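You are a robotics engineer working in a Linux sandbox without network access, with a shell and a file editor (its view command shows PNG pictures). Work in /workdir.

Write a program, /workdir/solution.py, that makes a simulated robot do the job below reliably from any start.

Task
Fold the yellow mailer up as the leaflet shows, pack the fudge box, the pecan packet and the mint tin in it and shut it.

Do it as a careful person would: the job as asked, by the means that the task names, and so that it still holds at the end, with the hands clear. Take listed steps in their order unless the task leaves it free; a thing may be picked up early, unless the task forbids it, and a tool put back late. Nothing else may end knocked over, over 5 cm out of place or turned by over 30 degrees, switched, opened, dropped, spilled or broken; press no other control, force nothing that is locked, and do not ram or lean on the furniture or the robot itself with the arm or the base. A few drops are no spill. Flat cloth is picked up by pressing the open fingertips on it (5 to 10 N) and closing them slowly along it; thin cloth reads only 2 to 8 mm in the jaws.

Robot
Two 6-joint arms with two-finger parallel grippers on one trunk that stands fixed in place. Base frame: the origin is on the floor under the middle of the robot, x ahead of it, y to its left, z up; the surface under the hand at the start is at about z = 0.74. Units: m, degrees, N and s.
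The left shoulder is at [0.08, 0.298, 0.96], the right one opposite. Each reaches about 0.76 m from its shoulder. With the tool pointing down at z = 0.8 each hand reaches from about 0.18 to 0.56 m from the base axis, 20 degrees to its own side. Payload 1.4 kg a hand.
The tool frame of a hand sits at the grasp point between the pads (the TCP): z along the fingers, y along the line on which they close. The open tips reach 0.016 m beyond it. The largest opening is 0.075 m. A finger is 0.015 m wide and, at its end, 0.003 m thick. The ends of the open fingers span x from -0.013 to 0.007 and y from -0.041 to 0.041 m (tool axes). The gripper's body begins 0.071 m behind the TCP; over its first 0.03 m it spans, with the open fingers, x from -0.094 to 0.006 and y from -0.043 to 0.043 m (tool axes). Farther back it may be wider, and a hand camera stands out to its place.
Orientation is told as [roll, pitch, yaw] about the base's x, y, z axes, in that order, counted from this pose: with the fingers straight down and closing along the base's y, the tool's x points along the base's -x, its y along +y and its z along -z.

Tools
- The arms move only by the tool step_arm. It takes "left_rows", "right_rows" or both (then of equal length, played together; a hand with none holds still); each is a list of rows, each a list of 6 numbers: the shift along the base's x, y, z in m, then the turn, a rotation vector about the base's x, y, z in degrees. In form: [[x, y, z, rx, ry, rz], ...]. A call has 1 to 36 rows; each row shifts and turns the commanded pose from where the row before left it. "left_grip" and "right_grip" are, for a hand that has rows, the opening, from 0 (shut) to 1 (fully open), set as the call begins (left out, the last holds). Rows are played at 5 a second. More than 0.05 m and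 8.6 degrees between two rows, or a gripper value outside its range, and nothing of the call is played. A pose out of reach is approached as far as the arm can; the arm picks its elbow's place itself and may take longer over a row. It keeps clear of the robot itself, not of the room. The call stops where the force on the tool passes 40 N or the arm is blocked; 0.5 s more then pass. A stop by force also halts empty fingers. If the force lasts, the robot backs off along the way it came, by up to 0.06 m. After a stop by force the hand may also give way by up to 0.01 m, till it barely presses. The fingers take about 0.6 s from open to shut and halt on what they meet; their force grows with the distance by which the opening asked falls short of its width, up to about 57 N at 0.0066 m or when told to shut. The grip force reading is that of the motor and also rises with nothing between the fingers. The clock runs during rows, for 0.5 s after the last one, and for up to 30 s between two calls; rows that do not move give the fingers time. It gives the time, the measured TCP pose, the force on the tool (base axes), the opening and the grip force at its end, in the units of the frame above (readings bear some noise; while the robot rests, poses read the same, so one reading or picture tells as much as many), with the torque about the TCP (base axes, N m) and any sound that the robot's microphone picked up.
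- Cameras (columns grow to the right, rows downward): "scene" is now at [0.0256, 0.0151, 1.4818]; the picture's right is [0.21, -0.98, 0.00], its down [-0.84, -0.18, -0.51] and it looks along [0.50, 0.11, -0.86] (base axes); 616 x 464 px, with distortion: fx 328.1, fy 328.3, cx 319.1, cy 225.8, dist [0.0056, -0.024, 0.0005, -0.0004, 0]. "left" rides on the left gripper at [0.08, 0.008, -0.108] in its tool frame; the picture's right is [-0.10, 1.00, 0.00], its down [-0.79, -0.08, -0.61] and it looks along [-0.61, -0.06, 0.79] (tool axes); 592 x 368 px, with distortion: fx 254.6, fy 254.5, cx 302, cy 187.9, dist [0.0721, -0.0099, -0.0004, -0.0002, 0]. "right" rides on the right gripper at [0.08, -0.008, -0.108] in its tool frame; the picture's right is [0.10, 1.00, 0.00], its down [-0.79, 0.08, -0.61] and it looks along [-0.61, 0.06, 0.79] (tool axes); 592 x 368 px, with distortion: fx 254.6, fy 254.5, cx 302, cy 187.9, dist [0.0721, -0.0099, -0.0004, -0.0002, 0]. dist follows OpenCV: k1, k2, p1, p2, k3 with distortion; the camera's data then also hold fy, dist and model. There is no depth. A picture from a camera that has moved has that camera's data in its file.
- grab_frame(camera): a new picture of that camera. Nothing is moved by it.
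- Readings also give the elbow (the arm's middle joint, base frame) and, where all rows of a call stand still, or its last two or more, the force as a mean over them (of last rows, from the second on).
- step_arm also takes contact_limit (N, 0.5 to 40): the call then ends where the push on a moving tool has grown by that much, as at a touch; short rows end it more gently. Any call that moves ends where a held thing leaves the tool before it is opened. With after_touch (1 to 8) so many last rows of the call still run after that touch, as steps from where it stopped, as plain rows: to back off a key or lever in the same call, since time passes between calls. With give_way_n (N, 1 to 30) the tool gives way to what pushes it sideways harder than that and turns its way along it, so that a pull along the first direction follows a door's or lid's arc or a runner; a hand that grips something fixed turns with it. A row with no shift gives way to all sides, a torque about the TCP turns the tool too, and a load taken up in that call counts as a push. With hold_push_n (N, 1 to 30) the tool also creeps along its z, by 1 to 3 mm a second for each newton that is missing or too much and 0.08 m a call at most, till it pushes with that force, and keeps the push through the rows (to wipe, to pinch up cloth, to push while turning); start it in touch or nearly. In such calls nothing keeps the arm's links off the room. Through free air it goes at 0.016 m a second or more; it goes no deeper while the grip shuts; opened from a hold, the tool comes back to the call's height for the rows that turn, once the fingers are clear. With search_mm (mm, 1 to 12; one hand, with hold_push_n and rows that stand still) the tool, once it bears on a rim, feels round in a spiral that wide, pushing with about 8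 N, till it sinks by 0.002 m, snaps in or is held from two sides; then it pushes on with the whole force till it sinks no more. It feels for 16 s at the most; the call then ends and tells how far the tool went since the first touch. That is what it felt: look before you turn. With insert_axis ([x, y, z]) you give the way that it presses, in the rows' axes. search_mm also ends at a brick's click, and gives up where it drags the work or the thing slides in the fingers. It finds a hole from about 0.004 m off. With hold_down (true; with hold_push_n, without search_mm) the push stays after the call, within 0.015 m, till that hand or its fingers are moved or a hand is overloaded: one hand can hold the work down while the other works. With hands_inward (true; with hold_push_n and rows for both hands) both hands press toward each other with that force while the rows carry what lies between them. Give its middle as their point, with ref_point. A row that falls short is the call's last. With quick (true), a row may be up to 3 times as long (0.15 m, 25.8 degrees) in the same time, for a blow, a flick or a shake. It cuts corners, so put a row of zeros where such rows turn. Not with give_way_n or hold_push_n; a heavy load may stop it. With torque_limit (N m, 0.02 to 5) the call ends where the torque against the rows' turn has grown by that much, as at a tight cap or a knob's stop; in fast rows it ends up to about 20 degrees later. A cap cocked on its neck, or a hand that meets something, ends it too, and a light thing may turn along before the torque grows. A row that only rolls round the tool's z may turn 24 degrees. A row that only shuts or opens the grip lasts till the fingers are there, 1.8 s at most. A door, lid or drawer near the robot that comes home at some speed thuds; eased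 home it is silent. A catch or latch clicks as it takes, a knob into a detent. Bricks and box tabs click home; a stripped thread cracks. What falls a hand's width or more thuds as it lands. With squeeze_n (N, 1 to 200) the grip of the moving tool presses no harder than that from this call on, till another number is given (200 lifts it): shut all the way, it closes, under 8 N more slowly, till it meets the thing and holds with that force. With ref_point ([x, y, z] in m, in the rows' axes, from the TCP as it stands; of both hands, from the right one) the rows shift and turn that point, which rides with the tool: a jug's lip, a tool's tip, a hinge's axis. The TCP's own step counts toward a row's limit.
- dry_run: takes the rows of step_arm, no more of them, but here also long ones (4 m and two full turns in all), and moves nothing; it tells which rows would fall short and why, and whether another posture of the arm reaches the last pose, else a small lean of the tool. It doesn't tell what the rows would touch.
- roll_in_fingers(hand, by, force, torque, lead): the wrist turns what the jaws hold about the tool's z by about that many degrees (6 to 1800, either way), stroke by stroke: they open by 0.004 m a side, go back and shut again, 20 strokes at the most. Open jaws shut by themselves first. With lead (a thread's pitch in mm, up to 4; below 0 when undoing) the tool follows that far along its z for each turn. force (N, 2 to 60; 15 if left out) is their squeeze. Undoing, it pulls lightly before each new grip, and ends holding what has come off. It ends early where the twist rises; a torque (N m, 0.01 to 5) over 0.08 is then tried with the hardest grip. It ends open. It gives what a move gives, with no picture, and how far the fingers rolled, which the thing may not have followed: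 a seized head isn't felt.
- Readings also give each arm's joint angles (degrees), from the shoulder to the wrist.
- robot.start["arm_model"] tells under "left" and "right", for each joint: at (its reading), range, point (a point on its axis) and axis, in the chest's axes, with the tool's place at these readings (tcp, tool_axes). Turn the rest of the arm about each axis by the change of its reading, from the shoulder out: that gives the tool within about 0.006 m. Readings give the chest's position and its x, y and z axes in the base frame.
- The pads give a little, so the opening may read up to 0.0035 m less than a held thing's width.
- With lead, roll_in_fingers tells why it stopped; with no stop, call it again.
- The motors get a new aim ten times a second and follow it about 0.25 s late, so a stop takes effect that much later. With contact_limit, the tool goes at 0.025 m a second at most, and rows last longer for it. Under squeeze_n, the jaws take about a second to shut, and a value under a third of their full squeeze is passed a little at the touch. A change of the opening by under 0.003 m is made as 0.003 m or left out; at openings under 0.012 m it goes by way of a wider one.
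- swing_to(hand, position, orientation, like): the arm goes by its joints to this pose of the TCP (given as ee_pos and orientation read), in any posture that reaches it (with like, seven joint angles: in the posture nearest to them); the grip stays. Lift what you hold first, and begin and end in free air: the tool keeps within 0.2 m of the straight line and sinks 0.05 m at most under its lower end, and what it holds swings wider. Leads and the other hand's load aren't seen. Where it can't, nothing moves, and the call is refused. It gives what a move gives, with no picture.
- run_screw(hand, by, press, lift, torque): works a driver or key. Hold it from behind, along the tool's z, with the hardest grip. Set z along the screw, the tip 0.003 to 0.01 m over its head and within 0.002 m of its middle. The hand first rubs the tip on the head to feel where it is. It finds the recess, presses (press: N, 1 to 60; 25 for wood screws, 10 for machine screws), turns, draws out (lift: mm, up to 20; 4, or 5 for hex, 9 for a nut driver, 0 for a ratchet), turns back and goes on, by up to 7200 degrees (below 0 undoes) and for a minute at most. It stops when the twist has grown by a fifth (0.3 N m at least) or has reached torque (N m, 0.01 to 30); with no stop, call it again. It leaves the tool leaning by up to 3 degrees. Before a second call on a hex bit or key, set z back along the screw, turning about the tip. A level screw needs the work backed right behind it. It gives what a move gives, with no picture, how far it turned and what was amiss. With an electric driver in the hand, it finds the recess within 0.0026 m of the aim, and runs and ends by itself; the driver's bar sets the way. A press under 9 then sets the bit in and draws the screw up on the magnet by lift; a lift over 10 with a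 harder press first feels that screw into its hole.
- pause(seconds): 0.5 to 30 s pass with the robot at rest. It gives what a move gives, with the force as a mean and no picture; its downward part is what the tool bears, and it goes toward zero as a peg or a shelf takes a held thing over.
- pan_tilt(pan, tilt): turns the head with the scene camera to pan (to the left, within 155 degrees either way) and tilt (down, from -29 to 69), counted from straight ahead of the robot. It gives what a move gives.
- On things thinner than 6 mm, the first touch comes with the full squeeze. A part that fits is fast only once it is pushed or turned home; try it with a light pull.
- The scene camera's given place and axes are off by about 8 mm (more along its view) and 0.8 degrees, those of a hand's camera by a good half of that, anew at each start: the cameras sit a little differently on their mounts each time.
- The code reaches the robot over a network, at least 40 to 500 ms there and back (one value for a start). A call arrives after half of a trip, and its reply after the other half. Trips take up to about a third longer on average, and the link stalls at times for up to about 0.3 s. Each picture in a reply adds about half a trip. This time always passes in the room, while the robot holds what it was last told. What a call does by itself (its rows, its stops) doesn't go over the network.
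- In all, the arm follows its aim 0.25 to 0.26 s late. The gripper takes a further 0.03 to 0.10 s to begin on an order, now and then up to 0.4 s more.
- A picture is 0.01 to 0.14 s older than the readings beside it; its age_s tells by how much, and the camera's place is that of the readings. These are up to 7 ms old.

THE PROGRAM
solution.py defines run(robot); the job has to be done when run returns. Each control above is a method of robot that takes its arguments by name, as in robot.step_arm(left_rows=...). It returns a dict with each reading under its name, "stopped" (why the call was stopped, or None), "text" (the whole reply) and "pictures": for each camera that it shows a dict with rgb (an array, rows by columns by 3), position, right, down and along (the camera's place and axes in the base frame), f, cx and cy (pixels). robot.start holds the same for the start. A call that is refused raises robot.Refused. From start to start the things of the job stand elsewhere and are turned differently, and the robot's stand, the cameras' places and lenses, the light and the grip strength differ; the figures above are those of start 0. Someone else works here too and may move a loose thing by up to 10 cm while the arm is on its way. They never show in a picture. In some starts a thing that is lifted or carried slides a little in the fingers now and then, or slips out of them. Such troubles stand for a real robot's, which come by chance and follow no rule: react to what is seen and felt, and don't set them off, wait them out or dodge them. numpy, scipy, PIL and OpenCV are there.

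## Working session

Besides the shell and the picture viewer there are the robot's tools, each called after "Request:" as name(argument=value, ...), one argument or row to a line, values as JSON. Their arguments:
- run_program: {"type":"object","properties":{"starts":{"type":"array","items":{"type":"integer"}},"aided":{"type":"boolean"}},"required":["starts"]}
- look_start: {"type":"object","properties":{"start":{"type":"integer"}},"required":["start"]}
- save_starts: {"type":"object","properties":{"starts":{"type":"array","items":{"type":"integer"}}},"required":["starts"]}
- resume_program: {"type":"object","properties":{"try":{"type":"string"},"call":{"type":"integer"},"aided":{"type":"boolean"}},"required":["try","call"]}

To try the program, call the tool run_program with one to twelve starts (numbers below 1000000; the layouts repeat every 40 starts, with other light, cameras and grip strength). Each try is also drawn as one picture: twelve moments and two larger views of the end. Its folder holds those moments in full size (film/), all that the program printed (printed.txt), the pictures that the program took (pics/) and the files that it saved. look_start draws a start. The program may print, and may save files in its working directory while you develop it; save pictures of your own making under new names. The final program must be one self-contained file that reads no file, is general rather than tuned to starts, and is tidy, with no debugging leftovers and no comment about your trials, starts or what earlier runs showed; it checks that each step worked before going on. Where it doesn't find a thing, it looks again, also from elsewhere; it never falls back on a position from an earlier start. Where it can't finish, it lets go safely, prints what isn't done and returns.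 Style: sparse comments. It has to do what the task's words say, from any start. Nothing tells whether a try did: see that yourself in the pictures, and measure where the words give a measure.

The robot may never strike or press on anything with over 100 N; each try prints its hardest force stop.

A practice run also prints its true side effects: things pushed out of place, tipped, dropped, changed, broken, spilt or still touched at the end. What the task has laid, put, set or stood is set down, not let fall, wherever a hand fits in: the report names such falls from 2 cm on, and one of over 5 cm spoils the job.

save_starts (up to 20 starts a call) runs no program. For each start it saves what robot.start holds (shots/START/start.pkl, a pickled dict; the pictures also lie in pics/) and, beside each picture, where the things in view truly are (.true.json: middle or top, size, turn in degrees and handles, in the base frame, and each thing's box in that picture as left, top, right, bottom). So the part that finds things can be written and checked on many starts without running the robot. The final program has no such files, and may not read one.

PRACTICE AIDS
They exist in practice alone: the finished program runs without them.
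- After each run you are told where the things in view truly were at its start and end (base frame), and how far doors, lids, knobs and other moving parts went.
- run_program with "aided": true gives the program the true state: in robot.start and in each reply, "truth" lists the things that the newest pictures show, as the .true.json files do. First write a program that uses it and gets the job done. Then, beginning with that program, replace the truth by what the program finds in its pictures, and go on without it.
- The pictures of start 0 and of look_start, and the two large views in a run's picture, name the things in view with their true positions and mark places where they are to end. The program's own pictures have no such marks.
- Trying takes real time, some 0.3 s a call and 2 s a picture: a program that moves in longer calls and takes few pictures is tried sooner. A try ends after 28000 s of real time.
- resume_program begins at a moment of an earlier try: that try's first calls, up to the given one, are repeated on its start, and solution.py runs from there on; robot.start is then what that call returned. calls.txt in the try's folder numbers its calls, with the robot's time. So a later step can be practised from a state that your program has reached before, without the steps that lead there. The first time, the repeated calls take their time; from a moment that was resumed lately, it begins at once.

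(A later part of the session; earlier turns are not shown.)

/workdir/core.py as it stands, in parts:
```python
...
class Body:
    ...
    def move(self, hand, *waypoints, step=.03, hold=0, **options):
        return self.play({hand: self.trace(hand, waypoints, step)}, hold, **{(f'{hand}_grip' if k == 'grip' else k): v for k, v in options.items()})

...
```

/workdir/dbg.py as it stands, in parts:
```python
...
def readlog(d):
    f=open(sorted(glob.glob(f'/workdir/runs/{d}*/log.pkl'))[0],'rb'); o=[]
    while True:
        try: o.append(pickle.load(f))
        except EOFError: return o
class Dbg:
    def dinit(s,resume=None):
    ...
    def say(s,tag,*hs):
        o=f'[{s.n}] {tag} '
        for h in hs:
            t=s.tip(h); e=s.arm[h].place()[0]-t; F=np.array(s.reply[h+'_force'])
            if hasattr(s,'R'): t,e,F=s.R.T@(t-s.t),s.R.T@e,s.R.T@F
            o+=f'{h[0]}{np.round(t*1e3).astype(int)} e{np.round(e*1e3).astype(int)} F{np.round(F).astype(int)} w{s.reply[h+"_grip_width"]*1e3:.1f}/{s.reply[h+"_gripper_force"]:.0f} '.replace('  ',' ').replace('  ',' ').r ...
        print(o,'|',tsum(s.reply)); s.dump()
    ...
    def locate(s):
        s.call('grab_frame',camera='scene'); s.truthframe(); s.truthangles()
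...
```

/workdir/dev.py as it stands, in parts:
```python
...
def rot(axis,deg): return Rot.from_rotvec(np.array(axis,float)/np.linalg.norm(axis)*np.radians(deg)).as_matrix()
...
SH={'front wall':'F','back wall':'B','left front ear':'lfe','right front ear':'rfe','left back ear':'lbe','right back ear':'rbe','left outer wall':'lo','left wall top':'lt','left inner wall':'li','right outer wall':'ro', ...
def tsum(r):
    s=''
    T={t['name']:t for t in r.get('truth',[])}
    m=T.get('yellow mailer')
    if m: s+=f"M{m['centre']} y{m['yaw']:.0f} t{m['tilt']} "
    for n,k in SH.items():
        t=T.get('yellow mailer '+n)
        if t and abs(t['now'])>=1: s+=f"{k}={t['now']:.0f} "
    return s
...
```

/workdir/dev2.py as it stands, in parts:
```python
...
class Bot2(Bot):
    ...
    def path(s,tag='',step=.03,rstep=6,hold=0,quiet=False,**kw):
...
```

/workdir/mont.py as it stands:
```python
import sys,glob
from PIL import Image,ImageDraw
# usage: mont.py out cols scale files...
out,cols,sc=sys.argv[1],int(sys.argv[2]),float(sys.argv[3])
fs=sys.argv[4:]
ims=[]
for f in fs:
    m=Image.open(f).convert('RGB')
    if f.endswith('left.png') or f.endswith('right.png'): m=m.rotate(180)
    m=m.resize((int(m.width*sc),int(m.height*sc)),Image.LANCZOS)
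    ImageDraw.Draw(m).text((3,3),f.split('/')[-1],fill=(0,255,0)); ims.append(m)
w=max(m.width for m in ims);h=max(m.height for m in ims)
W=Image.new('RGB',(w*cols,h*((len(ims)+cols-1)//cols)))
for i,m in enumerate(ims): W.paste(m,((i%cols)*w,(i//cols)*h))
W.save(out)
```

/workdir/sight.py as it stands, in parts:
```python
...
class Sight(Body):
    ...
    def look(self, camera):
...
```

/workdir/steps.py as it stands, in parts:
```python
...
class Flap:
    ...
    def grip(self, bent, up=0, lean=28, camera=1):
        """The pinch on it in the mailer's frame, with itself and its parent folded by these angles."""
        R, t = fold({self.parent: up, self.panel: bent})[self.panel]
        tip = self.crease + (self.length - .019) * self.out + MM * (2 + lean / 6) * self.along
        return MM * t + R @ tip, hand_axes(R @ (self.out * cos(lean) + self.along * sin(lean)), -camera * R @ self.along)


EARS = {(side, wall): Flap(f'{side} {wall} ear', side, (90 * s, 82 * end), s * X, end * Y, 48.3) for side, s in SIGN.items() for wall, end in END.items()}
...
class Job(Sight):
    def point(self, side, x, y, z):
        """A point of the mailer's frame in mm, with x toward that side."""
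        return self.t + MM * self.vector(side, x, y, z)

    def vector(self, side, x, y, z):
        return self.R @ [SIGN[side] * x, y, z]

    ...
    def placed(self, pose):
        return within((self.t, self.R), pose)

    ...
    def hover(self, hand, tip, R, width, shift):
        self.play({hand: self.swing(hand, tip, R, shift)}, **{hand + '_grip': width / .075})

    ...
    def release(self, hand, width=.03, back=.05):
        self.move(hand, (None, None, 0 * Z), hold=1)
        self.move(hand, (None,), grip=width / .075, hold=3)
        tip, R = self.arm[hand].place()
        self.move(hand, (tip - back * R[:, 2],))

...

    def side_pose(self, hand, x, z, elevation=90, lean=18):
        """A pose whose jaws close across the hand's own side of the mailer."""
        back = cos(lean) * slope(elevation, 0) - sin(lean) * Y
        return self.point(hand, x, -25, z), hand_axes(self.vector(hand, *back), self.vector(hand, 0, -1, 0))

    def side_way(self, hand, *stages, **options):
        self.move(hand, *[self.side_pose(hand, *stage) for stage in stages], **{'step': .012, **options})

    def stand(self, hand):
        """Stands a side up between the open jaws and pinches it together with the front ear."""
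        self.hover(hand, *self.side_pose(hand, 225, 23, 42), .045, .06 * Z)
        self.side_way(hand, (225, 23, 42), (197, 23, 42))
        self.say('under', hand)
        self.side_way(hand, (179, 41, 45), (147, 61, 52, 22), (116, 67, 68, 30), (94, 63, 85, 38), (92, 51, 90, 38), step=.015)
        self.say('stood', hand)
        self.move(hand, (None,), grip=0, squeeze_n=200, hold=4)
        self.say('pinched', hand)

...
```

```bash
cd /workdir; python3 mont.py tmp/m.png 2 1.4 runs/055_start0/pics/233_scene.png runs/055_start0/pics/234_left.png runs/055_start0/pics/237_scene.png runs/055_start0/pics/238_left.png; python3 - <<E
import pickle
from dbg import *
L=readlog('055')
for e in L:
    if e['n']==190 and e['name']=='state':
        for t in e['d']['reply']['truth']: print(t)
        break
E
```

```text
{'name': 'yellow mailer', 'centre': [0.395, -0.002, 0.741], 'size': [0.186, 0.108, 0.003], 'yaw': -90.0, 'tilt': 0, 'foot_top_z': [0.74, 0.743]}
{'name': 'fudge box', 'centre': [0.301, 0.407, 0.749], 'size': [0.085, 0.048, 0.018], 'yaw': -158.0, 'tilt': 0, 'foot_top_z': [0.74, 0.758]}
{'name': 'yellow mailer inside', 'top': [0.399, -0.002, 0.743], 'size': [0.142, 0.081], 'yaw': -90.0}
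{'name': 'pecan packet', 'centre': [0.553, 0.327, 0.748], 'size': [0.075, 0.05, 0.017], 'yaw': -106.0, 'tilt': 0, 'foot_top_z': [0.74, 0.757]}
{'name': 'yellow mailer left front ear', 'centre': [0.362, 0.088, 0.774], 'handles': [[0.381, 0.088, 0.771]], 'moves': 'turns', 'axis': [0.06, 0.0, -1.0], 'pivot': [0.338, 0.088, 0.775], 'now': 89.5, 'shut_open': [90.0, 0.0]}
{'name': 'yellow mailer left inner wall', 'centre': [0.394, 0.085, 0.777], 'handles': [[0.394, 0.085, 0.753]], 'moves': 'turns', 'axis': [1.0, 0.0, 0.0], 'pivot': [0.394, 0.085, 0.809], 'now': 112.8, 'shut_open': [90.0, 0.0]}
{'name': 'yellow mailer left outer wall', 'centre': [0.394, 0.091, 0.774], 'moves': 'turns', 'axis': [1.0, 0.0, 0.0], 'pivot': [0.394, 0.091, 0.741], 'now': 90.0, 'shut_open': [90.0, 0.0]}
{'name': 'yellow mailer left wall top', 'centre': [0.394, 0.088, 0.808], 'moves': 'turns', 'axis': [1.0, 0.0, 0.0], 'pivot': [0.394, 0.091, 0.806], 'now': 67.1, 'shut_open': [90.0, 0.0]}
{'name': 'yellow mailer right front ear', 'centre': [0.362, -0.092, 0.774], 'handles': [[0.381, -0.092, 0.771]], 'moves': 'turns', 'axis': [-0.06, 0.0, 1.0], 'pivot': [0.338, -0.092, 0.775], 'now': 89.8, 'shut_open': [90.0, 0.0]}
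{'name': 'yellow mailer right outer wall', 'centre': [0.395, -0.095, 0.774], 'moves': 'turns', 'axis': [-1.0, 0.0, 0.0], 'pivot': [0.395, -0.095, 0.741], 'now': 90.4, 'shut_open': [90.0, 0.0]}
{'name': 'yellow mailer left back ear', 'centre': [0.43, 0.088, 0.776], 'handles': [[0.412, 0.088, 0.776]], 'moves': 'turns', 'axis': [0.17, 0.0, 0.98], 'pivot': [0.454, 0.088, 0.774], 'now': 90.1, 'shut_open': [90.0, 0.0]}
{'name': 'yellow mailer right back ear', 'centre': [0.43, -0.092, 0.776], 'handles': [[0.412, -0.091, 0.776]], 'moves': 'turns', 'axis': [-0.17, 0.0, -0.98], 'pivot': [0.454, -0.092, 0.774], 'now': 90.4, 'shut_open': [90.0, 0.0]}
{'name': 'yellow mailer front wall', 'centre': [0.338, -0.002, 0.774], 'moves': 'turns', 'axis': [0.0, 1.0, 0.0], 'pivot': [0.341, -0.002, 0.741], 'now': 86.3, 'shut_open': [90.0, 0.0]}
{'name': 'yellow mailer right lid wing', 'centre': [0.469, -0.108, 0.857], 'handles': [[0.471, -0.132, 0.867]], 'moves': 'turns', 'axis': [-0.18, 0.0, -0.98], 'pivot': [0.469, -0.084, 0.855], 'now': 0.9, 'shut_open': [90.0, 0.0]}
{'name': 'yellow mailer left lid wing', 'centre': [0.469, 0.104, 0.857], 'handles': [[0.47, 0.128, 0.867]], 'moves': 'turns', 'axis': [0.18, 0.0, 0.98], 'pivot': [0.469, 0.08, 0.855], 'now': 0.9, 'shut_open': [90.0, 0.0]}
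{'name': 'yellow mailer back wall', 'centre': [0.454, -0.002, 0.774], 'moves': 'turns', 'axis': [0.0, -1.0, 0.0], 'pivot': [0.449, -0.002, 0.741], 'now': 79.9, 'shut_open': [90.0, 0.0]}
```

View /workdir/tmp/m.png

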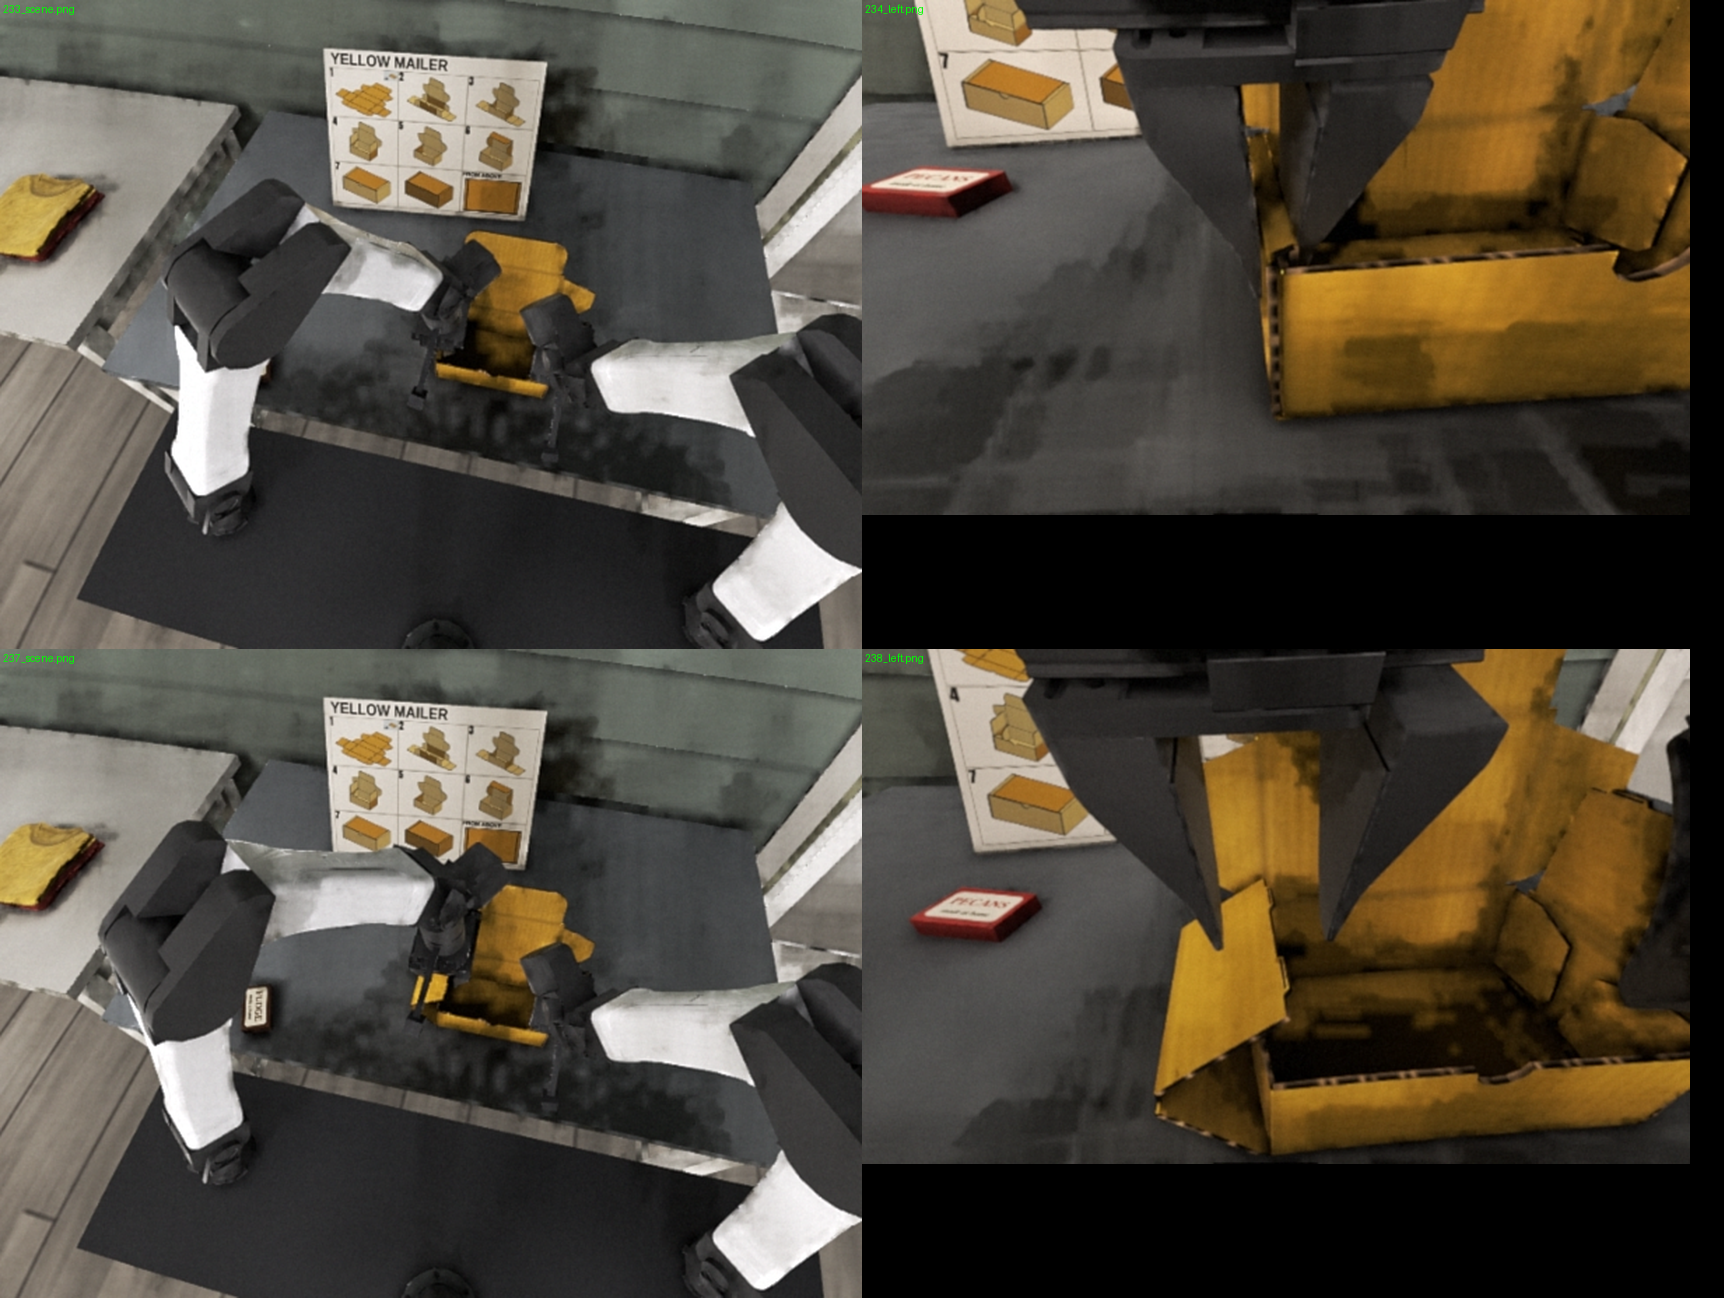

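```bash
cd /workdir; python3 - <<E
import re
s=open('steps.py').read()
s=s.replace("def side_pose(self, hand, x, z, elevation=90, lean=18):","def side_pose(self, hand, x, z, elevation=90, lean=28):").replace("return self.point(hand, x, -25, z), hand_axes","return self.point(hand, x, -22, z), hand_axes")
s=s.replace("(147, 61, 52, 22), (116, 67, 68, 30)","(147, 61, 52), (116, 67, 68, 30)")
open('steps.py','w').write(s)
E
cat > solution.py <<E
import sys; sys.path.insert(0,'/workdir')
from dbg import *
from steps import *
class B(Dbg,Job):
    pass
def run(robot):
    b=B(robot); b.dinit(('055',181)); k='left'; h='right'
    b.hover(k, *b.side_pose(k, 240, 6, 42), 0, .06 * Z)
    b.side_way(k, (240, 6, 42), (216, 6, 42), step=.01); b.say('under',k)
    b.side_way(k, (199, 24, 43), (180, 46, 46), (160, 66, 50), step=.015); b.say('a',k)
    b.side_way(k, (134, 80, 60), step=.015); b.say('b',k)
    b.side_way(k, (108, 87, 72), step=.015); b.say('c',k)
    b.side_way(k, (90, 92, 85), step=.015); b.say('stood',k,h)
    b.side_way(k, (88, 92), grip=.044 / .075, squeeze_n=200, hold=1); b.say('open',k)
    b.side_way(k, (82, 78), step=.008); b.say('',k)
    b.side_way(k, (80, 64), step=.008); b.say('level',k)
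    b.side_way(k, (82, 52), step=.008); b.say('down',k)
    for width, x, z in ((36,84,45),(28, 86, 38), (20, 88, 31), (13,89,24)):
        b.side_way(k, (x, z), grip=width / 75, step=.003, hold=1); b.say(f'w{width}', k)
    b.move(k,(None,),grip=0,squeeze_n=12,hold=4); b.say('s12',k)
    b.move(k,(None,None,-20*Z),hold=2); b.say('drag',k)
    b.move(k,(None,None,0*Z),hold=2,grip=0,squeeze_n=200); b.say('full',k)
    b.locate(); b.look(k)
    b.move(k,(None,),grip=.4,hold=4); b.say('opened',k)
    b.move(k,b.side_pose(k,90,120)); b.locate(); b.say('up',k); b.look(k)
E
python3 fake.py | tail -1
```

```text
ok t 27.300000000000004
```

Request:
resume_program(
  try="055_start0",
  call=181,
  aided=true,
)

```text
start 0: the program ran to its end; ended at 439 s after 23 calls; force stops 0; side effects: care box right front ear is still touched; care box right side is still touched; care box right roll is still touched; care box right inner is still touched; picture: runs/056_start0/film.png
truly, at the start (base frame, m): yellow mailer middle [0.4, 0.108, 0.741], turned -89.0 degrees; fudge box middle [0.301, 0.407, 0.749], turned -158.0 degrees; yellow mailer inside top [0.404, 0.108, 0.743], turned -89.0 degrees; pecan packet middle [0.553, 0.327, 0.748], turned -106.0 degrees; mint tin middle [0.438, -0.321, 0.748], turned 178.0 degrees; yellow mailer right front ear middle [0.317, -0.007, 0.741], turned to -0.0 degrees (shut 90.0, open 0.0); yellow mailer left front ear middle [0.313, 0.22, 0.741], turned to -0.0 degrees (shut 90.0, open 0.0); yellow mailer right outer wall middle [0.402, -0.018, 0.741], turned to -0.0 degrees (shut 90.0, open 0.0); yellow mailer front wall middle [0.314, 0.106, 0.741], turned to 0.0 degrees (shut 90.0, open 0.0); yellow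 mailer right wall top middle [0.403, -0.054, 0.741], turned to 0.0 degrees (shut 90.0, open 0.0); yellow mailer left wall top middle [0.398, 0.27, 0.741], turned to 0.0 degrees (shut 90.0, open 0.0); yellow mailer right inner wall middle [0.403, -0.089, 0.741], turned to 0.0 degrees (shut 90.0, open 0.0); yellow mailer left inner wall middle [0.397, 0.305, 0.741], turned to 0.0 degrees (shut 90.0, open 0.0); yellow mailer left outer wall middle [0.398, 0.234, 0.741], turned to -0.0 degrees (shut 90.0, open 0.0); yellow mailer left back ear middle [0.483, 0.223, 0.741], turned to 0.0 degrees (shut 90.0, open 0.0); yellow mailer right back ear middle [0.487, -0.004, 0.741], turned to 0.0 degrees (shut 90.0, open 0.0)
truly, at the end (base frame, m): yellow mailer middle [0.395, -0.001, 0.741], turned -90.0 degrees; fudge box middle [0.301, 0.407, 0.749], turned -158.0 degrees; yellow mailer inside top [0.399, -0.001, 0.743], turned -90.0 degrees; pecan packet middle [0.553, 0.327, 0.748], turned -106.0 degrees; yellow mailer right wall top middle [0.395, -0.094, 0.81], turned to 0.4 degrees (shut 90.0, open 0.0); yellow mailer right front ear middle [0.363, -0.091, 0.774], turned to 89.8 degrees (shut 90.0, open 0.0); yellow mailer right outer wall middle [0.395, -0.094, 0.774], turned to 90.4 degrees (shut 90.0, open 0.0); yellow mailer right inner wall middle [0.395, -0.093, 0.845], turned to 1.2 degrees (shut 90.0, open 0.0); yellow mailer left inner wall middle [0.396, 0.104, 0.812], turned to 69.5 degrees (shut 90.0, open 0.0); yellow mailer right back ear middle [0.43, -0.091, 0.776], turned to 90.4 degrees (shut 90.0, open 0.0); yellow mailer left wall top middle [0.396, 0.133, 0.795], turned to 35.9 degrees (shut 90.0, open 0.0); yellow mailer left front ear middle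 [0.363, 0.092, 0.774], turned to 83.5 degrees (shut 90.0, open 0.0); yellow mailer front wall middle [0.339, -0.001, 0.774], turned to 86.3 degrees (shut 90.0, open 0.0); yellow mailer left lid wing middle [0.469, 0.105, 0.857], turned to 0.9 degrees (shut 90.0, open 0.0); yellow mailer left outer wall middle [0.396, 0.113, 0.767], turned to 50.9 degrees (shut 90.0, open 0.0); yellow mailer right lid wing middle [0.468, -0.107, 0.857], turned to 0.9 degrees (shut 90.0, open 0.0)
truly, parts that move: yellow mailer right front ear turns from 90 (shut) to 0 (open) degrees: -0 at the start, -0 to 89.8 on the way, 89.8 at the end; yellow mailer left front ear turns from 90 (shut) to 0 (open) degrees: -0 at the start, -0 to 90.4 on the way, 83.5 at the end; yellow mailer right outer wall turns from 90 (shut) to 0 (open) degrees: -0 at the start, -0 to 90.4 on the way, 90.4 at the end; yellow mailer front wall turns from 90 (shut) to 0 (open) degrees: 0 at the start, 0 to 86.9 on the way, 86.3 at the end; yellow mailer right wall top turns from 90 (shut) to 0 (open) degrees: 0 at the start, -1 to 3.3 on the way, 0.4 at the end; yellow mailer left wall top turns from 90 (shut) to 0 (open) degrees: 0 at the start, -1.2 to 62.1 on the way, 35.9 at the end; yellow mailer right inner wall turns from 90 (shut) to 0 (open) degrees: 0 at the start, 0 to 20.9 on the way, 1.2 at the end; yellow mailer left inner wall turns from 90 (shut) to 0 (open) degrees: 0 at the start, 0 to 118 on the way, 69.5 at the end
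.0/44  | M[0.394, -0.002, 0.741] y-90 t0 F=86 lfe=79 rfe=90 lbe=75 rbe=91 lo=35 li=28 ro=90 ri=1 rw=1 
[185] b l[-131 -19 85] e[-3 -3 -5] F[-1 0 0] w0.0/44  | M[0.394, -0.002, 0.741] y-90 t0 F=86 lfe=85 rfe=90 lbe=82 rbe=90 lo=62 li=22 ro=90 ri=1 
[186] c l[-107 -20 90] e[-1 -2 -3] F[-2 -1 1] w0.0/44  | M[0.394, -0.002, 0.741] y-90 t0 F=86 lfe=88 rfe=90 lbe=87 rbe=90 lo=79 li=21 ro=90 ri=1 
[187] stood l[-90 -21 93] e[0 -1 -1] F[-1 0 0] w0.0/44 r[92 -24 56] e[4 -4 -5] F[5 -3 16] w5.1/57  | M[0.394, -0.002, 0.741] y-90 t0 F=86 lfe=90 rfe=90 lbe=90 rbe=90 lo=90 li=20 ro=90 ri=1 
[188] open l[-96 -19 95] e[8 -3 -3] F[-5 0 1] w44.1/0  | M[0.394, -0.002, 0.741] y-90 t0 F=86 lfe=90 rfe=90 lbe=90 rbe=90 lo=90 li=36 ro=90 ri=1 
[189]  l[-89 -19 82] e[7 -3 -4] F[-3 0 5] w44.1/0  | M[0.394, -0.002, 0.741] y-90 t0 F=86 lfe=90 rfe=90 lbe=90 rbe=90 lo=90 li=39 ro=90 ri=1 
[190] level l[-84 -18 70] e[4 -4 -6] F[-1 -1 4] w44.1/0  | M[0.394, -0.002, 0.741] y-90 t0 F=86 lfe=90 rfe=90 lbe=91 rbe=90 lo=90 li=58 ro=90 ri=1 
[191] down l[-80 -16 58] e[-2 -6 -6] F[0 -1 3] w44.5/0  | M[0.394, -0.002, 0.741] y-90 t0 F=86 lfe=89 rfe=90 lbe=92 rbe=90 lo=90 li=57 ro=90 ri=1 
[192] w36 l[-80 -16 52] e[-4 -6 -7] F[0 1 3] w36.3/1  | M[0.394, -0.002, 0.741] y-90 t0 F=86 lfe=89 rfe=90 lbe=90 rbe=90 lo=88 li=62 ro=90 ri=1 rw=1 
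[193] w28 l[-83 -16 46] e[-3 -6 -8] F[0 0 5] w26.5/1  | M[0.395, -0.002, 0.741] y-90 t0 F=86 lfe=90 rfe=90 lbe=93 rbe=90 lo=90 li=82 ro=90 ri=1 
[194] w20 l[-86 -17 36] e[-2 -5 -5] F[-1 -1 4] w17.9/3  | M[0.395, -0.002, 0.741] y-90 t0 F=86 lfe=90 rfe=90 lbe=90 rbe=90 lo=90 li=106 ro=90 ri=1 
[195] w13 l[-88 -17 34] e[-1 -5 -10] F[-2 -1 8] w13.7/5  | M[0.395, -0.002, 0.741] y-90 t0 F=86 lfe=90 rfe=90 lbe=90 rbe=90 lo=90 li=111 ro=90 ri=1 
[196] s12 l[-90 -17 33] e[1 -5 -9] F[-3 -2 10] w8.6/20  | M[0.395, -0.002, 0.741] y-90 t0 F=86 lfe=90 rfe=90 lbe=90 rbe=90 lo=90 li=118 ro=90 ri=1 
[197] drag l[-94 -24 25] e[5 2 -1] F[-3 -1 25] w8.6/20  | M[0.395, -0.002, 0.741] y-90 t0 F=86 lfe=90 rfe=90 lbe=90 rbe=90 lo=90 li=118 ro=90 ri=1 
[198] full l[-90 -17 33] e[1 -5 -9] F[-3 -4 11] w8.6/20  | M[0.395, -0.002, 0.741] y-90 t0 F=86 lfe=90 rfe=90 lbe=90 rbe=90 lo=90 li=118 ro=90 ri=1 
[201] opened l[-86 -22 24] e[-2 -1 0] F[1 0 1] w29.6/1  | M[0.395, -0.002, 0.741] y-90 t0 F=86 B=81 lfe=89 rfe=90 rbe=90 lo=89 lt=56 li=109 ro=90 ri=1 
[203] up l[-83 -18 123] e[-6 -4 -3] F[0 1 0] w29.6/0  | M[0.395, -0.001, 0.741] y-90 t0 F=86 lfe=84 rfe=90 rbe=90 lo=51 lt=36 li=70 ro=90 ri=1
```

```bash
cd /workdir; python3 - <<'E'
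s=open('dev.py').read()
s=s.replace("""    for n,k in SH.items():
        t=T.get('yellow mailer '+n)
""","""    if m:
        c=np.array(m['centre']); Rm=rot(Z,m['yaw'])
        for side,sg in (('left',-1),('right',1)):
            for w,e in (('back',1),('front',-1)):
                t=T.get(f'yellow mailer {side} {w} ear')
                if t and f'yellow mailer {w} wall' not in T:
                    a=Rm.T@t['axis']*-sg*e; T[f'yellow mailer {w} wall']=dict(now=np.degrees(np.arctan2(a[2],e*a[1])))
            t=T.get(f'yellow mailer {side} inner wall'); o=T.get(f'yellow mailer {side} outer wall')
            if t and o and f'yellow mailer {side} wall top' not in T:
                d=Rm.T@(np.array(t['centre'])-t['pivot']); T[f'yellow mailer {side} wall top']=dict(now=(np.degrees(np.arctan2(d[2],sg*d[0]))-t['now']-o['now']+90)%360-90)
    for n,k in SH.items():
        t=T.get('yellow mailer '+n)
""")
open('dev.py','w').write(s)
E
python3 - <<'E'
from dbg import *
for e in readlog('056'):
    if e['name']=='state': print(e['n'],tsum(e['d']['reply']))
E
```

```text
181 M[0.394, -0.003, 0.741] y-90 t0 F=86 B=89 lfe=79 rfe=90 lbe=73 rbe=90 lt=-1 li=14 ro=90 lw=1 rw=1 
183 M[0.394, -0.002, 0.741] y-90 t0 F=86 B=89 lfe=79 rfe=90 rbe=90 lt=2 li=18 ro=90 ri=1 rw=1 
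184 M[0.394, -0.002, 0.741] y-90 t0 F=86 B=83 lfe=79 rfe=90 lbe=75 rbe=91 lo=35 lt=8 li=28 ro=90 ri=1 rw=1 
185 M[0.394, -0.002, 0.741] y-90 t0 F=86 B=79 lfe=85 rfe=90 lbe=82 rbe=90 lo=62 lt=4 li=22 ro=90 ri=1 
186 M[0.394, -0.002, 0.741] y-90 t0 F=86 B=79 lfe=88 rfe=90 lbe=87 rbe=90 lo=79 lt=4 li=21 ro=90 ri=1 
187 M[0.394, -0.002, 0.741] y-90 t0 F=86 B=79 lfe=90 rfe=90 lbe=90 rbe=90 lo=90 lt=4 li=20 ro=90 ri=1 
188 M[0.394, -0.002, 0.741] y-90 t0 F=86 B=79 lfe=90 rfe=90 lbe=90 rbe=90 lo=90 lt=19 li=36 ro=90 ri=1 
189 M[0.394, -0.002, 0.741] y-90 t0 F=86 B=79 lfe=90 rfe=90 lbe=90 rbe=90 lo=90 lt=43 li=39 ro=90 ri=1 
190 M[0.394, -0.002, 0.741] y-90 t0 F=86 B=79 lfe=90 rfe=90 lbe=91 rbe=90 lo=90 lt=52 li=58 ro=90 ri=1 
191 M[0.394, -0.002, 0.741] y-90 t0 F=86 B=79 lfe=89 rfe=90 lbe=92 rbe=90 lo=90 lt=65 li=57 ro=90 ri=1 
192 M[0.394, -0.002, 0.741] y-90 t0 F=86 B=79 lfe=89 rfe=90 lbe=90 rbe=90 lo=88 lt=69 li=62 ro=90 ri=1 rw=1 
193 M[0.395, -0.002, 0.741] y-90 t0 F=86 B=79 lfe=90 rfe=90 lbe=93 rbe=90 lo=90 lt=68 li=82 ro=90 ri=1 
194 M[0.395, -0.002, 0.741] y-90 t0 F=86 B=79 lfe=90 rfe=90 lbe=90 rbe=90 lo=90 lt=60 li=106 ro=90 ri=1 
195 M[0.395, -0.002, 0.741] y-90 t0 F=86 B=80 lfe=90 rfe=90 lbe=90 rbe=90 lo=90 lt=64 li=111 ro=90 ri=1 
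196 M[0.395, -0.002, 0.741] y-90 t0 F=86 B=80 lfe=90 rfe=90 lbe=90 rbe=90 lo=90 lt=62 li=118 ro=90 ri=1 
197 M[0.395, -0.002, 0.741] y-90 t0 F=86 B=81 lfe=90 rfe=90 lbe=90 rbe=90 lo=90 lt=62 li=118 ro=90 ri=1 
198 M[0.395, -0.002, 0.741] y-90 t0 F=86 B=81 lfe=90 rfe=90 lbe=90 rbe=90 lo=90 lt=62 li=118 ro=90 ri=1 
201 M[0.395, -0.002, 0.741] y-90 t0 F=86 B=81 lfe=89 rfe=90 rbe=90 lo=89 lt=56 li=109 ro=90 ri=1 
203 M[0.395, -0.001, 0.741] y-90 t0 F=86 B=81 lfe=84 rfe=90 rbe=90 lo=51 lt=36 li=70 ro=90 ri=1 
```

```bash
cd /workdir; cat > solution.py <<E
import sys; sys.path.insert(0,'/workdir')
from dbg import *
from steps import *
class B(Dbg,Job):
    pass
def run(robot):
    b=B(robot); b.dinit(('055',172)); k='left'; h='right'
    b.hover(k, *b.side_pose(k, 240, 6, 42), 0, .06 * Z)
    b.side_way(k, (240, 6, 42), (216, 6, 42), step=.01); b.say('under',k)
    b.side_way(k, (199, 24, 43), (180, 46, 46), (160, 66, 50), (134, 80, 60), (108, 87, 72), (92, 90, 80), step=.015,hold=2); b.say('stood',k)
    b.side_way(k, (134, 80, 60), (185,75,55), (205,140,60),step=.02); b.locate(); b.say('off',k)
    ear = EARS[k, 'back']; up, bent = b.angles['back'], b.angles[ear.panel]
    b.hover(k, *b.placed(ear.grip(bent, up, 42)), .03, .085 * Z)
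    b.move(k, b.placed(ear.grip(bent, up, 42)), step=.012)
    b.move(k, (None,), grip=0, squeeze_n=14, hold=5); b.say('pinched', k)
    b.move(k, *[b.placed(ear.grip(88, a, 42)) for a in np.linspace(up, 90, 6)], (None, None, b.vector(k, 0, -1.5, -2)), step=.008, hold=1)
    b.say('upright', k)
    b.move(h,(None,None,b.vector(h,-4,0,-11)),hold=2); b.say('brake',h)
    b.release(k,.025,.07); b.move(k,b.side_pose(k,130,150,70)); b.locate(); b.say('',h)
    b.side_way(k,(215,140,50),(215,60,46),grip=0,step=.03); b.say('behind',k)
    b.side_way(k, (160, 66, 50), (134, 80, 60), (108, 87, 72), (90, 92, 85), step=.015); b.say('stood',k,h)
    b.side_way(k, (88, 92), grip=.044 / .075, squeeze_n=200, hold=1); b.say('open',k)
    b.side_way(k, (82, 78), step=.008); b.say('',k)
    b.side_way(k, (80, 64), step=.008); b.say('level',k)
    b.side_way(k, (80, 50,92), step=.008); b.say('down',k)
    for width, z, tilt in ((38,38,4),(31, 28, 6), (25, 20, 8), (20,14,8)):
        x=94.75-width/2+(67-z)*np.tan(np.radians(tilt))-1
        b.side_way(k, (x, z, 90+tilt), grip=width / 75, step=.003, hold=1); b.say(f'w{width}', k)
    b.move(k,(None,),grip=0,squeeze_n=6,hold=6); b.say('s6',k)
    b.move(k,(None,None,-8*Z),hold=2); b.say('drag',k)
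    b.locate(); b.look(k)
    b.move(k,(None,None,0*Z),hold=1)
    b.move(k,(None,),grip=.4,hold=4); b.say('opened',k)
    b.move(k,b.side_pose(k,90,120)); b.locate(); b.say('up',k); b.look(k)
E
python3 fake.py | tail -1
```

```text
ok t 49.399999999999984
```

Request:
resume_program(
  try="055_start0",
  call=172,
  aided=true,
)

```text
start 0: the program ran to its end; ended at 448 s after 34 calls; force stops 0; side effects: care box right front ear is still touched; care box right side is still touched; care box right roll is still touched; care box right inner is still touched; picture: runs/057_start0/film.png
truly, at the start (base frame, m): yellow mailer middle [0.4, 0.108, 0.741], turned -89.0 degrees; fudge box middle [0.301, 0.407, 0.749], turned -158.0 degrees; yellow mailer inside top [0.404, 0.108, 0.743], turned -89.0 degrees; pecan packet middle [0.553, 0.327, 0.748], turned -106.0 degrees; mint tin middle [0.438, -0.321, 0.748], turned 178.0 degrees; yellow mailer right front ear middle [0.317, -0.007, 0.741], turned to -0.0 degrees (shut 90.0, open 0.0); yellow mailer left front ear middle [0.313, 0.22, 0.741], turned to -0.0 degrees (shut 90.0, open 0.0); yellow mailer right outer wall middle [0.402, -0.018, 0.741], turned to -0.0 degrees (shut 90.0, open 0.0); yellow mailer front wall middle [0.314, 0.106, 0.741], turned to 0.0 degrees (shut 90.0, open 0.0); yellow mailer right wall top middle [0.403, -0.054, 0.741], turned to 0.0 degrees (shut 90.0, open 0.0); yellow mailer left wall top middle [0.398, 0.27, 0.741], turned to 0.0 degrees (shut 90.0, open 0.0); yellow mailer right inner wall middle [0.403, -0.089, 0.741], turned to 0.0 degrees (shut 90.0, open 0.0); yellow mailer left inner wall middle [0.397, 0.305, 0.741], turned to 0.0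 degrees (shut 90.0, open 0.0); yellow mailer left outer wall middle [0.398, 0.234, 0.741], turned to -0.0 degrees (shut 90.0, open 0.0); yellow mailer left back ear middle [0.483, 0.223, 0.741], turned to 0.0 degrees (shut 90.0, open 0.0); yellow mailer right back ear middle [0.487, -0.004, 0.741], turned to 0.0 degrees (shut 90.0, open 0.0)
truly, at the end (base frame, m): yellow mailer middle [0.396, -0.001, 0.742], turned -90.0 degrees; fudge box middle [0.301, 0.407, 0.749], turned -158.0 degrees; yellow mailer inside top [0.4, -0.001, 0.743], turned -90.0 degrees; pecan packet middle [0.553, 0.327, 0.748], turned -106.0 degrees; yellow mailer right wall top middle [0.396, -0.094, 0.81], turned to 0.0 degrees (shut 90.0, open 0.0); yellow mailer right front ear middle [0.363, -0.09, 0.774], turned to 89.8 degrees (shut 90.0, open 0.0); yellow mailer right outer wall middle [0.396, -0.094, 0.774], turned to 90.4 degrees (shut 90.0, open 0.0); yellow mailer right inner wall middle [0.396, -0.093, 0.845], turned to 1.2 degrees (shut 90.0, open 0.0); yellow mailer right back ear middle [0.427, -0.091, 0.774], turned to 90.9 degrees (shut 90.0, open 0.0); yellow mailer left inner wall middle [0.397, 0.102, 0.812], turned to 49.1 degrees (shut 90.0, open 0.0); yellow mailer left lid wing middle [0.456, 0.105, 0.859], turned to 0.9 degrees (shut 90.0, open 0.0); yellow mailer left wall top middle [0.398, 0.132, 0.796], turned to 55.9 degrees (shut 90.0, open 0.0); yellow mailer left front ear middle [0.365, 0.092, 0.774], turned to 83.5 degrees (shut 90.0, open 0.0); yellow mailer front wall middle [0.34, 0.0, 0.774], turned to 86.3 degrees (shut 90.0, open 0.0); yellow mailer right lid wing middle [0.455, -0.107, 0.859], turned to 0.9 degrees (shut 90.0, open 0.0); yellow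 mailer left outer wall middle [0.397, 0.113, 0.767], turned to 51.1 degrees (shut 90.0, open 0.0)
truly, parts that move: yellow mailer right front ear turns from 90 (shut) to 0 (open) degrees: -0 at the start, -0 to 89.8 on the way, 89.8 at the end; yellow mailer left front ear turns from 90 (shut) to 0 (open) degrees: -0 at the start, -0 to 93.1 on the way, 83.5 at the end; yellow mailer right outer wall turns from 90 (shut) to 0 (open) degrees: -0 at the start, -0 to 90.4 on the way, 90.4 at the end; yellow mailer front wall turns from 90 (shut) to 0 (open) degrees: 0 at the start, 0 to 86.9 on the way, 86.3 at the end; yellow mailer right wall top turns from 90 (shut) to 0 (open) degrees: 0 at the start, -1 to 3.3 on the way, 0 at the end; yellow mailer left wall top turns from 90 (shut) to 0 (open) degrees: 0 at the start, -1.2 to 99.1 on the way, 55.9 at the end; yellow mailer right inner wall turns from 90 (shut) to 0 (open) degrees: 0 at the start, 0 to 20.9 on the way, 1.2 at the end; yellow mailer left inner wall turns from 90 (shut) to 0 (open) degrees: 0 at the start, 0 to 86.5 on the way, 49.1 at the end
2 15] w5.1/56  | M[0.394, -0.004, 0.741] y-90 t0 F=87 B=88 lfe=82 rfe=90 lbe=86 rbe=90 lo=42 lt=1 li=17 ro=90 ri=1 
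[187]  r[93 -24 56] e[3 -4 -5] F[7 -3 16] w5.1/57  | M[0.395, -0.003, 0.741] y-90 t0 F=86 B=88 lfe=81 rfe=90 rbe=90 lt=1 li=17 ro=90 ri=1 rw=1 
[188] behind l[-214 -36 53] e[-1 14 7] F[1 0 0] w0.0/35  | M[0.395, -0.003, 0.741] y-90 t0 F=86 B=88 lfe=81 rfe=90 rbe=90 lo=41 lt=1 li=17 ro=90 ri=1 rw=1 
[189] stood l[-93 -23 92] e[3 1 0] F[-2 -1 -1] w0.0/35 r[92 -24 56] e[3 -4 -5] F[5 -2 17] w5.1/57  | M[0.395, -0.003, 0.741] y-90 t0 F=86 B=88 lfe=89 rfe=90 lbe=89 rbe=90 lo=88 lt=3 li=18 ro=90 ri=1 
[190] open l[-104 -24 92] e[16 2 0] F[-3 0 1] w44.1/0  | M[0.395, -0.003, 0.741] y-90 t0 F=86 B=88 lfe=90 rfe=90 lbe=90 rbe=90 lo=90 lt=14 li=34 ro=90 ri=1 
[191]  l[-96 -24 81] e[14 2 -3] F[-3 0 4] w44.1/0  | M[0.395, -0.003, 0.741] y-90 t0 F=86 B=88 lfe=90 rfe=90 lbe=90 rbe=90 lo=90 lt=50 li=36 ro=90 ri=1 
[192] level l[-85 -22 67] e[5 0 -3] F[-1 -1 4] w44.5/0  | M[0.395, -0.003, 0.741] y-90 t0 F=86 B=88 lfe=90 rfe=90 lbe=90 rbe=90 lo=90 lt=80 li=31 ro=90 ri=1 
[193] down l[-76 -20 55] e[-4 -2 -5] F[-2 -2 3] w44.5/0  | M[0.395, -0.003, 0.741] y-90 t0 F=86 B=88 lfe=90 rfe=90 lbe=90 rbe=90 lo=90 lt=92 li=30 ro=90 ri=1 
[194] w38 l[-76 -18 43] e[0 -4 -5] F[-1 -2 3] w36.3/3  | M[0.395, -0.003, 0.741] y-90 t0 F=86 B=88 lfe=90 rfe=90 lbe=90 rbe=90 lo=90 lt=99 li=41 ro=90 ri=1 
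[195] w31 l[-81 -17 35] e[-1 -5 -7] F[-2 0 3] w29.3/2  | M[0.395, -0.003, 0.741] y-90 t0 F=86 B=88 lfe=90 rfe=90 lbe=90 rbe=90 lo=90 lt=99 li=58 ro=90 ri=1 
[196] w25 l[-83 -17 34] e[-4 -5 -14] F[-3 -4 9] w25.7/8  | M[0.395, -0.003, 0.741] y-90 t0 F=86 B=88 lfe=90 rfe=90 lbe=90 rbe=90 lo=90 lt=94 li=66 ro=90 ri=1 
[197] w20 l[-87 -15 34] e[-5 -7 -20] F[-3 -4 19] w21.8/15  | M[0.396, -0.003, 0.741] y-90 t0 F=86 B=88 lfe=93 rfe=90 lbe=94 rbe=91 lo=90 lt=82 li=84 ro=90 ri=1 
[198] s6 l[-87 -15 33] e[-5 -7 -19] F[-2 -4 15] w22.2/9  | M[0.396, -0.003, 0.741] y-90 t0 F=86 B=88 lfe=90 rfe=90 lbe=90 rbe=91 lo=90 lt=82 li=84 ro=90 ri=1 
[199] drag l[-85 -14 24] e[-6 -8 -10] F[-2 -1 15] w24.6/9  | M[0.396, -0.003, 0.741] y-90 t0 F=86 B=88 lfe=90 rfe=90 lbe=90 rbe=91 lo=90 lt=80 li=86 ro=90 ri=1 
[203] opened l[-86 -16 19] e[-5 -7 -5] F[-1 1 4] w30.4/0  | M[0.396, -0.003, 0.741] y-90 t0 F=86 B=88 lfe=89 rfe=90 rbe=91 lo=89 lt=85 li=82 ro=90 ri=1 
[205] up l[-84 -18 124] e[-4 -4 -4] F[0 1 -1] w30.4/0  | M[0.396, -0.001, 0.742] y-90 t0 F=86 B=88 lfe=84 rfe=90 rbe=91 lo=51 lt=56 li=49 ro=90 ri=1
```

```bash
cd /workdir; head -12 runs/057*/printed.txt
```

```text
[174] under l[-214 -29 5] e[-2 7 1] F[-1 -1 1] w0.0/44  | M[0.395, -0.005, 0.741] y-91 t0 F=86 B=56 lfe=79 rfe=90 rbe=90 lt=2 li=18 ro=90 ri=1 rw=1 
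[175] stood l[-94 -20 92] e[2 -2 -2] F[-2 0 1] w0.0/44  | M[0.395, -0.005, 0.741] y-91 t0 F=86 B=56 lfe=89 rfe=90 lbe=88 rbe=90 lo=87 lt=4 li=20 ro=90 rt=1 ri=1 
[177] off l[-203 -18 145] e[-2 -4 -5] F[0 0 0] w0.0/44  | M[0.395, -0.005, 0.741] y-91 t0 F=86 B=56 rfe=90 rbe=90 lo=42 lt=1 li=17 ro=90 rt=1 ri=1 rw=1 
[180] pinched l[-100 47 46] e[2 5 2] F[-1 0 3] w2.7/10  | M[0.395, -0.005, 0.741] y-91 t0 F=87 B=56 lfe=82 rfe=90 lbe=73 rbe=90 lo=42 lt=1 li=17 ro=90 rt=1 ri=1 lw=1 
[181] upright l[-92 21 35] e[1 4 3] F[1 2 2] w2.7/10  | M[0.394, -0.004, 0.741] y-90 t0 F=87 B=88 lfe=82 rfe=90 lbe=86 rbe=90 lo=42 lt=1 li=17 ro=90 ri=1 lw=1 
[182] brake r[92 -23 56] e[2 -4 -5] F[6 -2 15] w5.1/56  | M[0.394, -0.004, 0.741] y-90 t0 F=87 B=88 lfe=82 rfe=90 lbe=86 rbe=90 lo=42 lt=1 li=17 ro=90 ri=1 
[187]  r[93 -24 56] e[3 -4 -5] F[7 -3 16] w5.1/57  | M[0.395, -0.003, 0.741] y-90 t0 F=86 B=88 lfe=81 rfe=90 rbe=90 lt=1 li=17 ro=90 ri=1 rw=1 
[188] behind l[-214 -36 53] e[-1 14 7] F[1 0 0] w0.0/35  | M[0.395, -0.003, 0.741] y-90 t0 F=86 B=88 lfe=81 rfe=90 rbe=90 lo=41 lt=1 li=17 ro=90 ri=1 rw=1 
[189] stood l[-93 -23 92] e[3 1 0] F[-2 -1 -1] w0.0/35 r[92 -24 56] e[3 -4 -5] F[5 -2 17] w5.1/57  | M[0.395, -0.003, 0.741] y-90 t0 F=86 B=88 lfe=89 rfe=90 lbe=89 rbe=90 lo=88 lt=3 li=18 ro=90 ri=1 
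[190] open l[-104 -24 92] e[16 2 0] F[-3 0 1] w44.1/0  | M[0.395, -0.003, 0.741] y-90 t0 F=86 B=88 lfe=90 rfe=90 lbe=90 rbe=90 lo=90 lt=14 li=34 ro=90 ri=1 
[191]  l[-96 -24 81] e[14 2 -3] F[-3 0 4] w44.1/0  | M[0.395, -0.003, 0.741] y-90 t0 F=86 B=88 lfe=90 rfe=90 lbe=90 rbe=90 lo=90 lt=50 li=36 ro=90 ri=1 
[192] level l[-85 -22 67] e[5 0 -3] F[-1 -1 4] w44.5/0  | M[0.395, -0.003, 0.741] y-90 t0 F=86 B=88 lfe=90 rfe=90 lbe=90 rbe=90 lo=90 lt=80 li=31 ro=90 ri=1 
```

```bash
cd /workdir; cat > solution.py <<E
import sys; sys.path.insert(0,'/workdir')
from dbg import *
from steps import *
class B(Dbg,Job):
    pass
def run(robot):
    b=B(robot); b.dinit(('057',193)); k='left'; h='right'
    def at(width,z,tilt): return 94.75-width/2+(67-z)*np.tan(np.radians(tilt))+1, z, 90+tilt
    b.side_way(k, at(44,30,5), at(44,13,6), step=.005, hold=1); b.say('low', k)
    for width in (36,28,22):
        b.side_way(k, at(width,13,6), grip=width / 75, step=.003, hold=1); b.say(f'w{width}', k)
    for f in (12,20,30):
        b.side_way(k, at(17,13,6),grip=0,squeeze_n=f,hold=5); b.say(f's{f}',k)
    b.locate(); b.look(k)
    b.move(k,(None,),grip=.4,hold=4); b.say('opened',k)
    b.move(k,b.side_pose(k,90,120)); b.locate(); b.say('up',k); b.look(k)
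E
python3 fake.py | tail -1
```

```text
ok t 13.5
```

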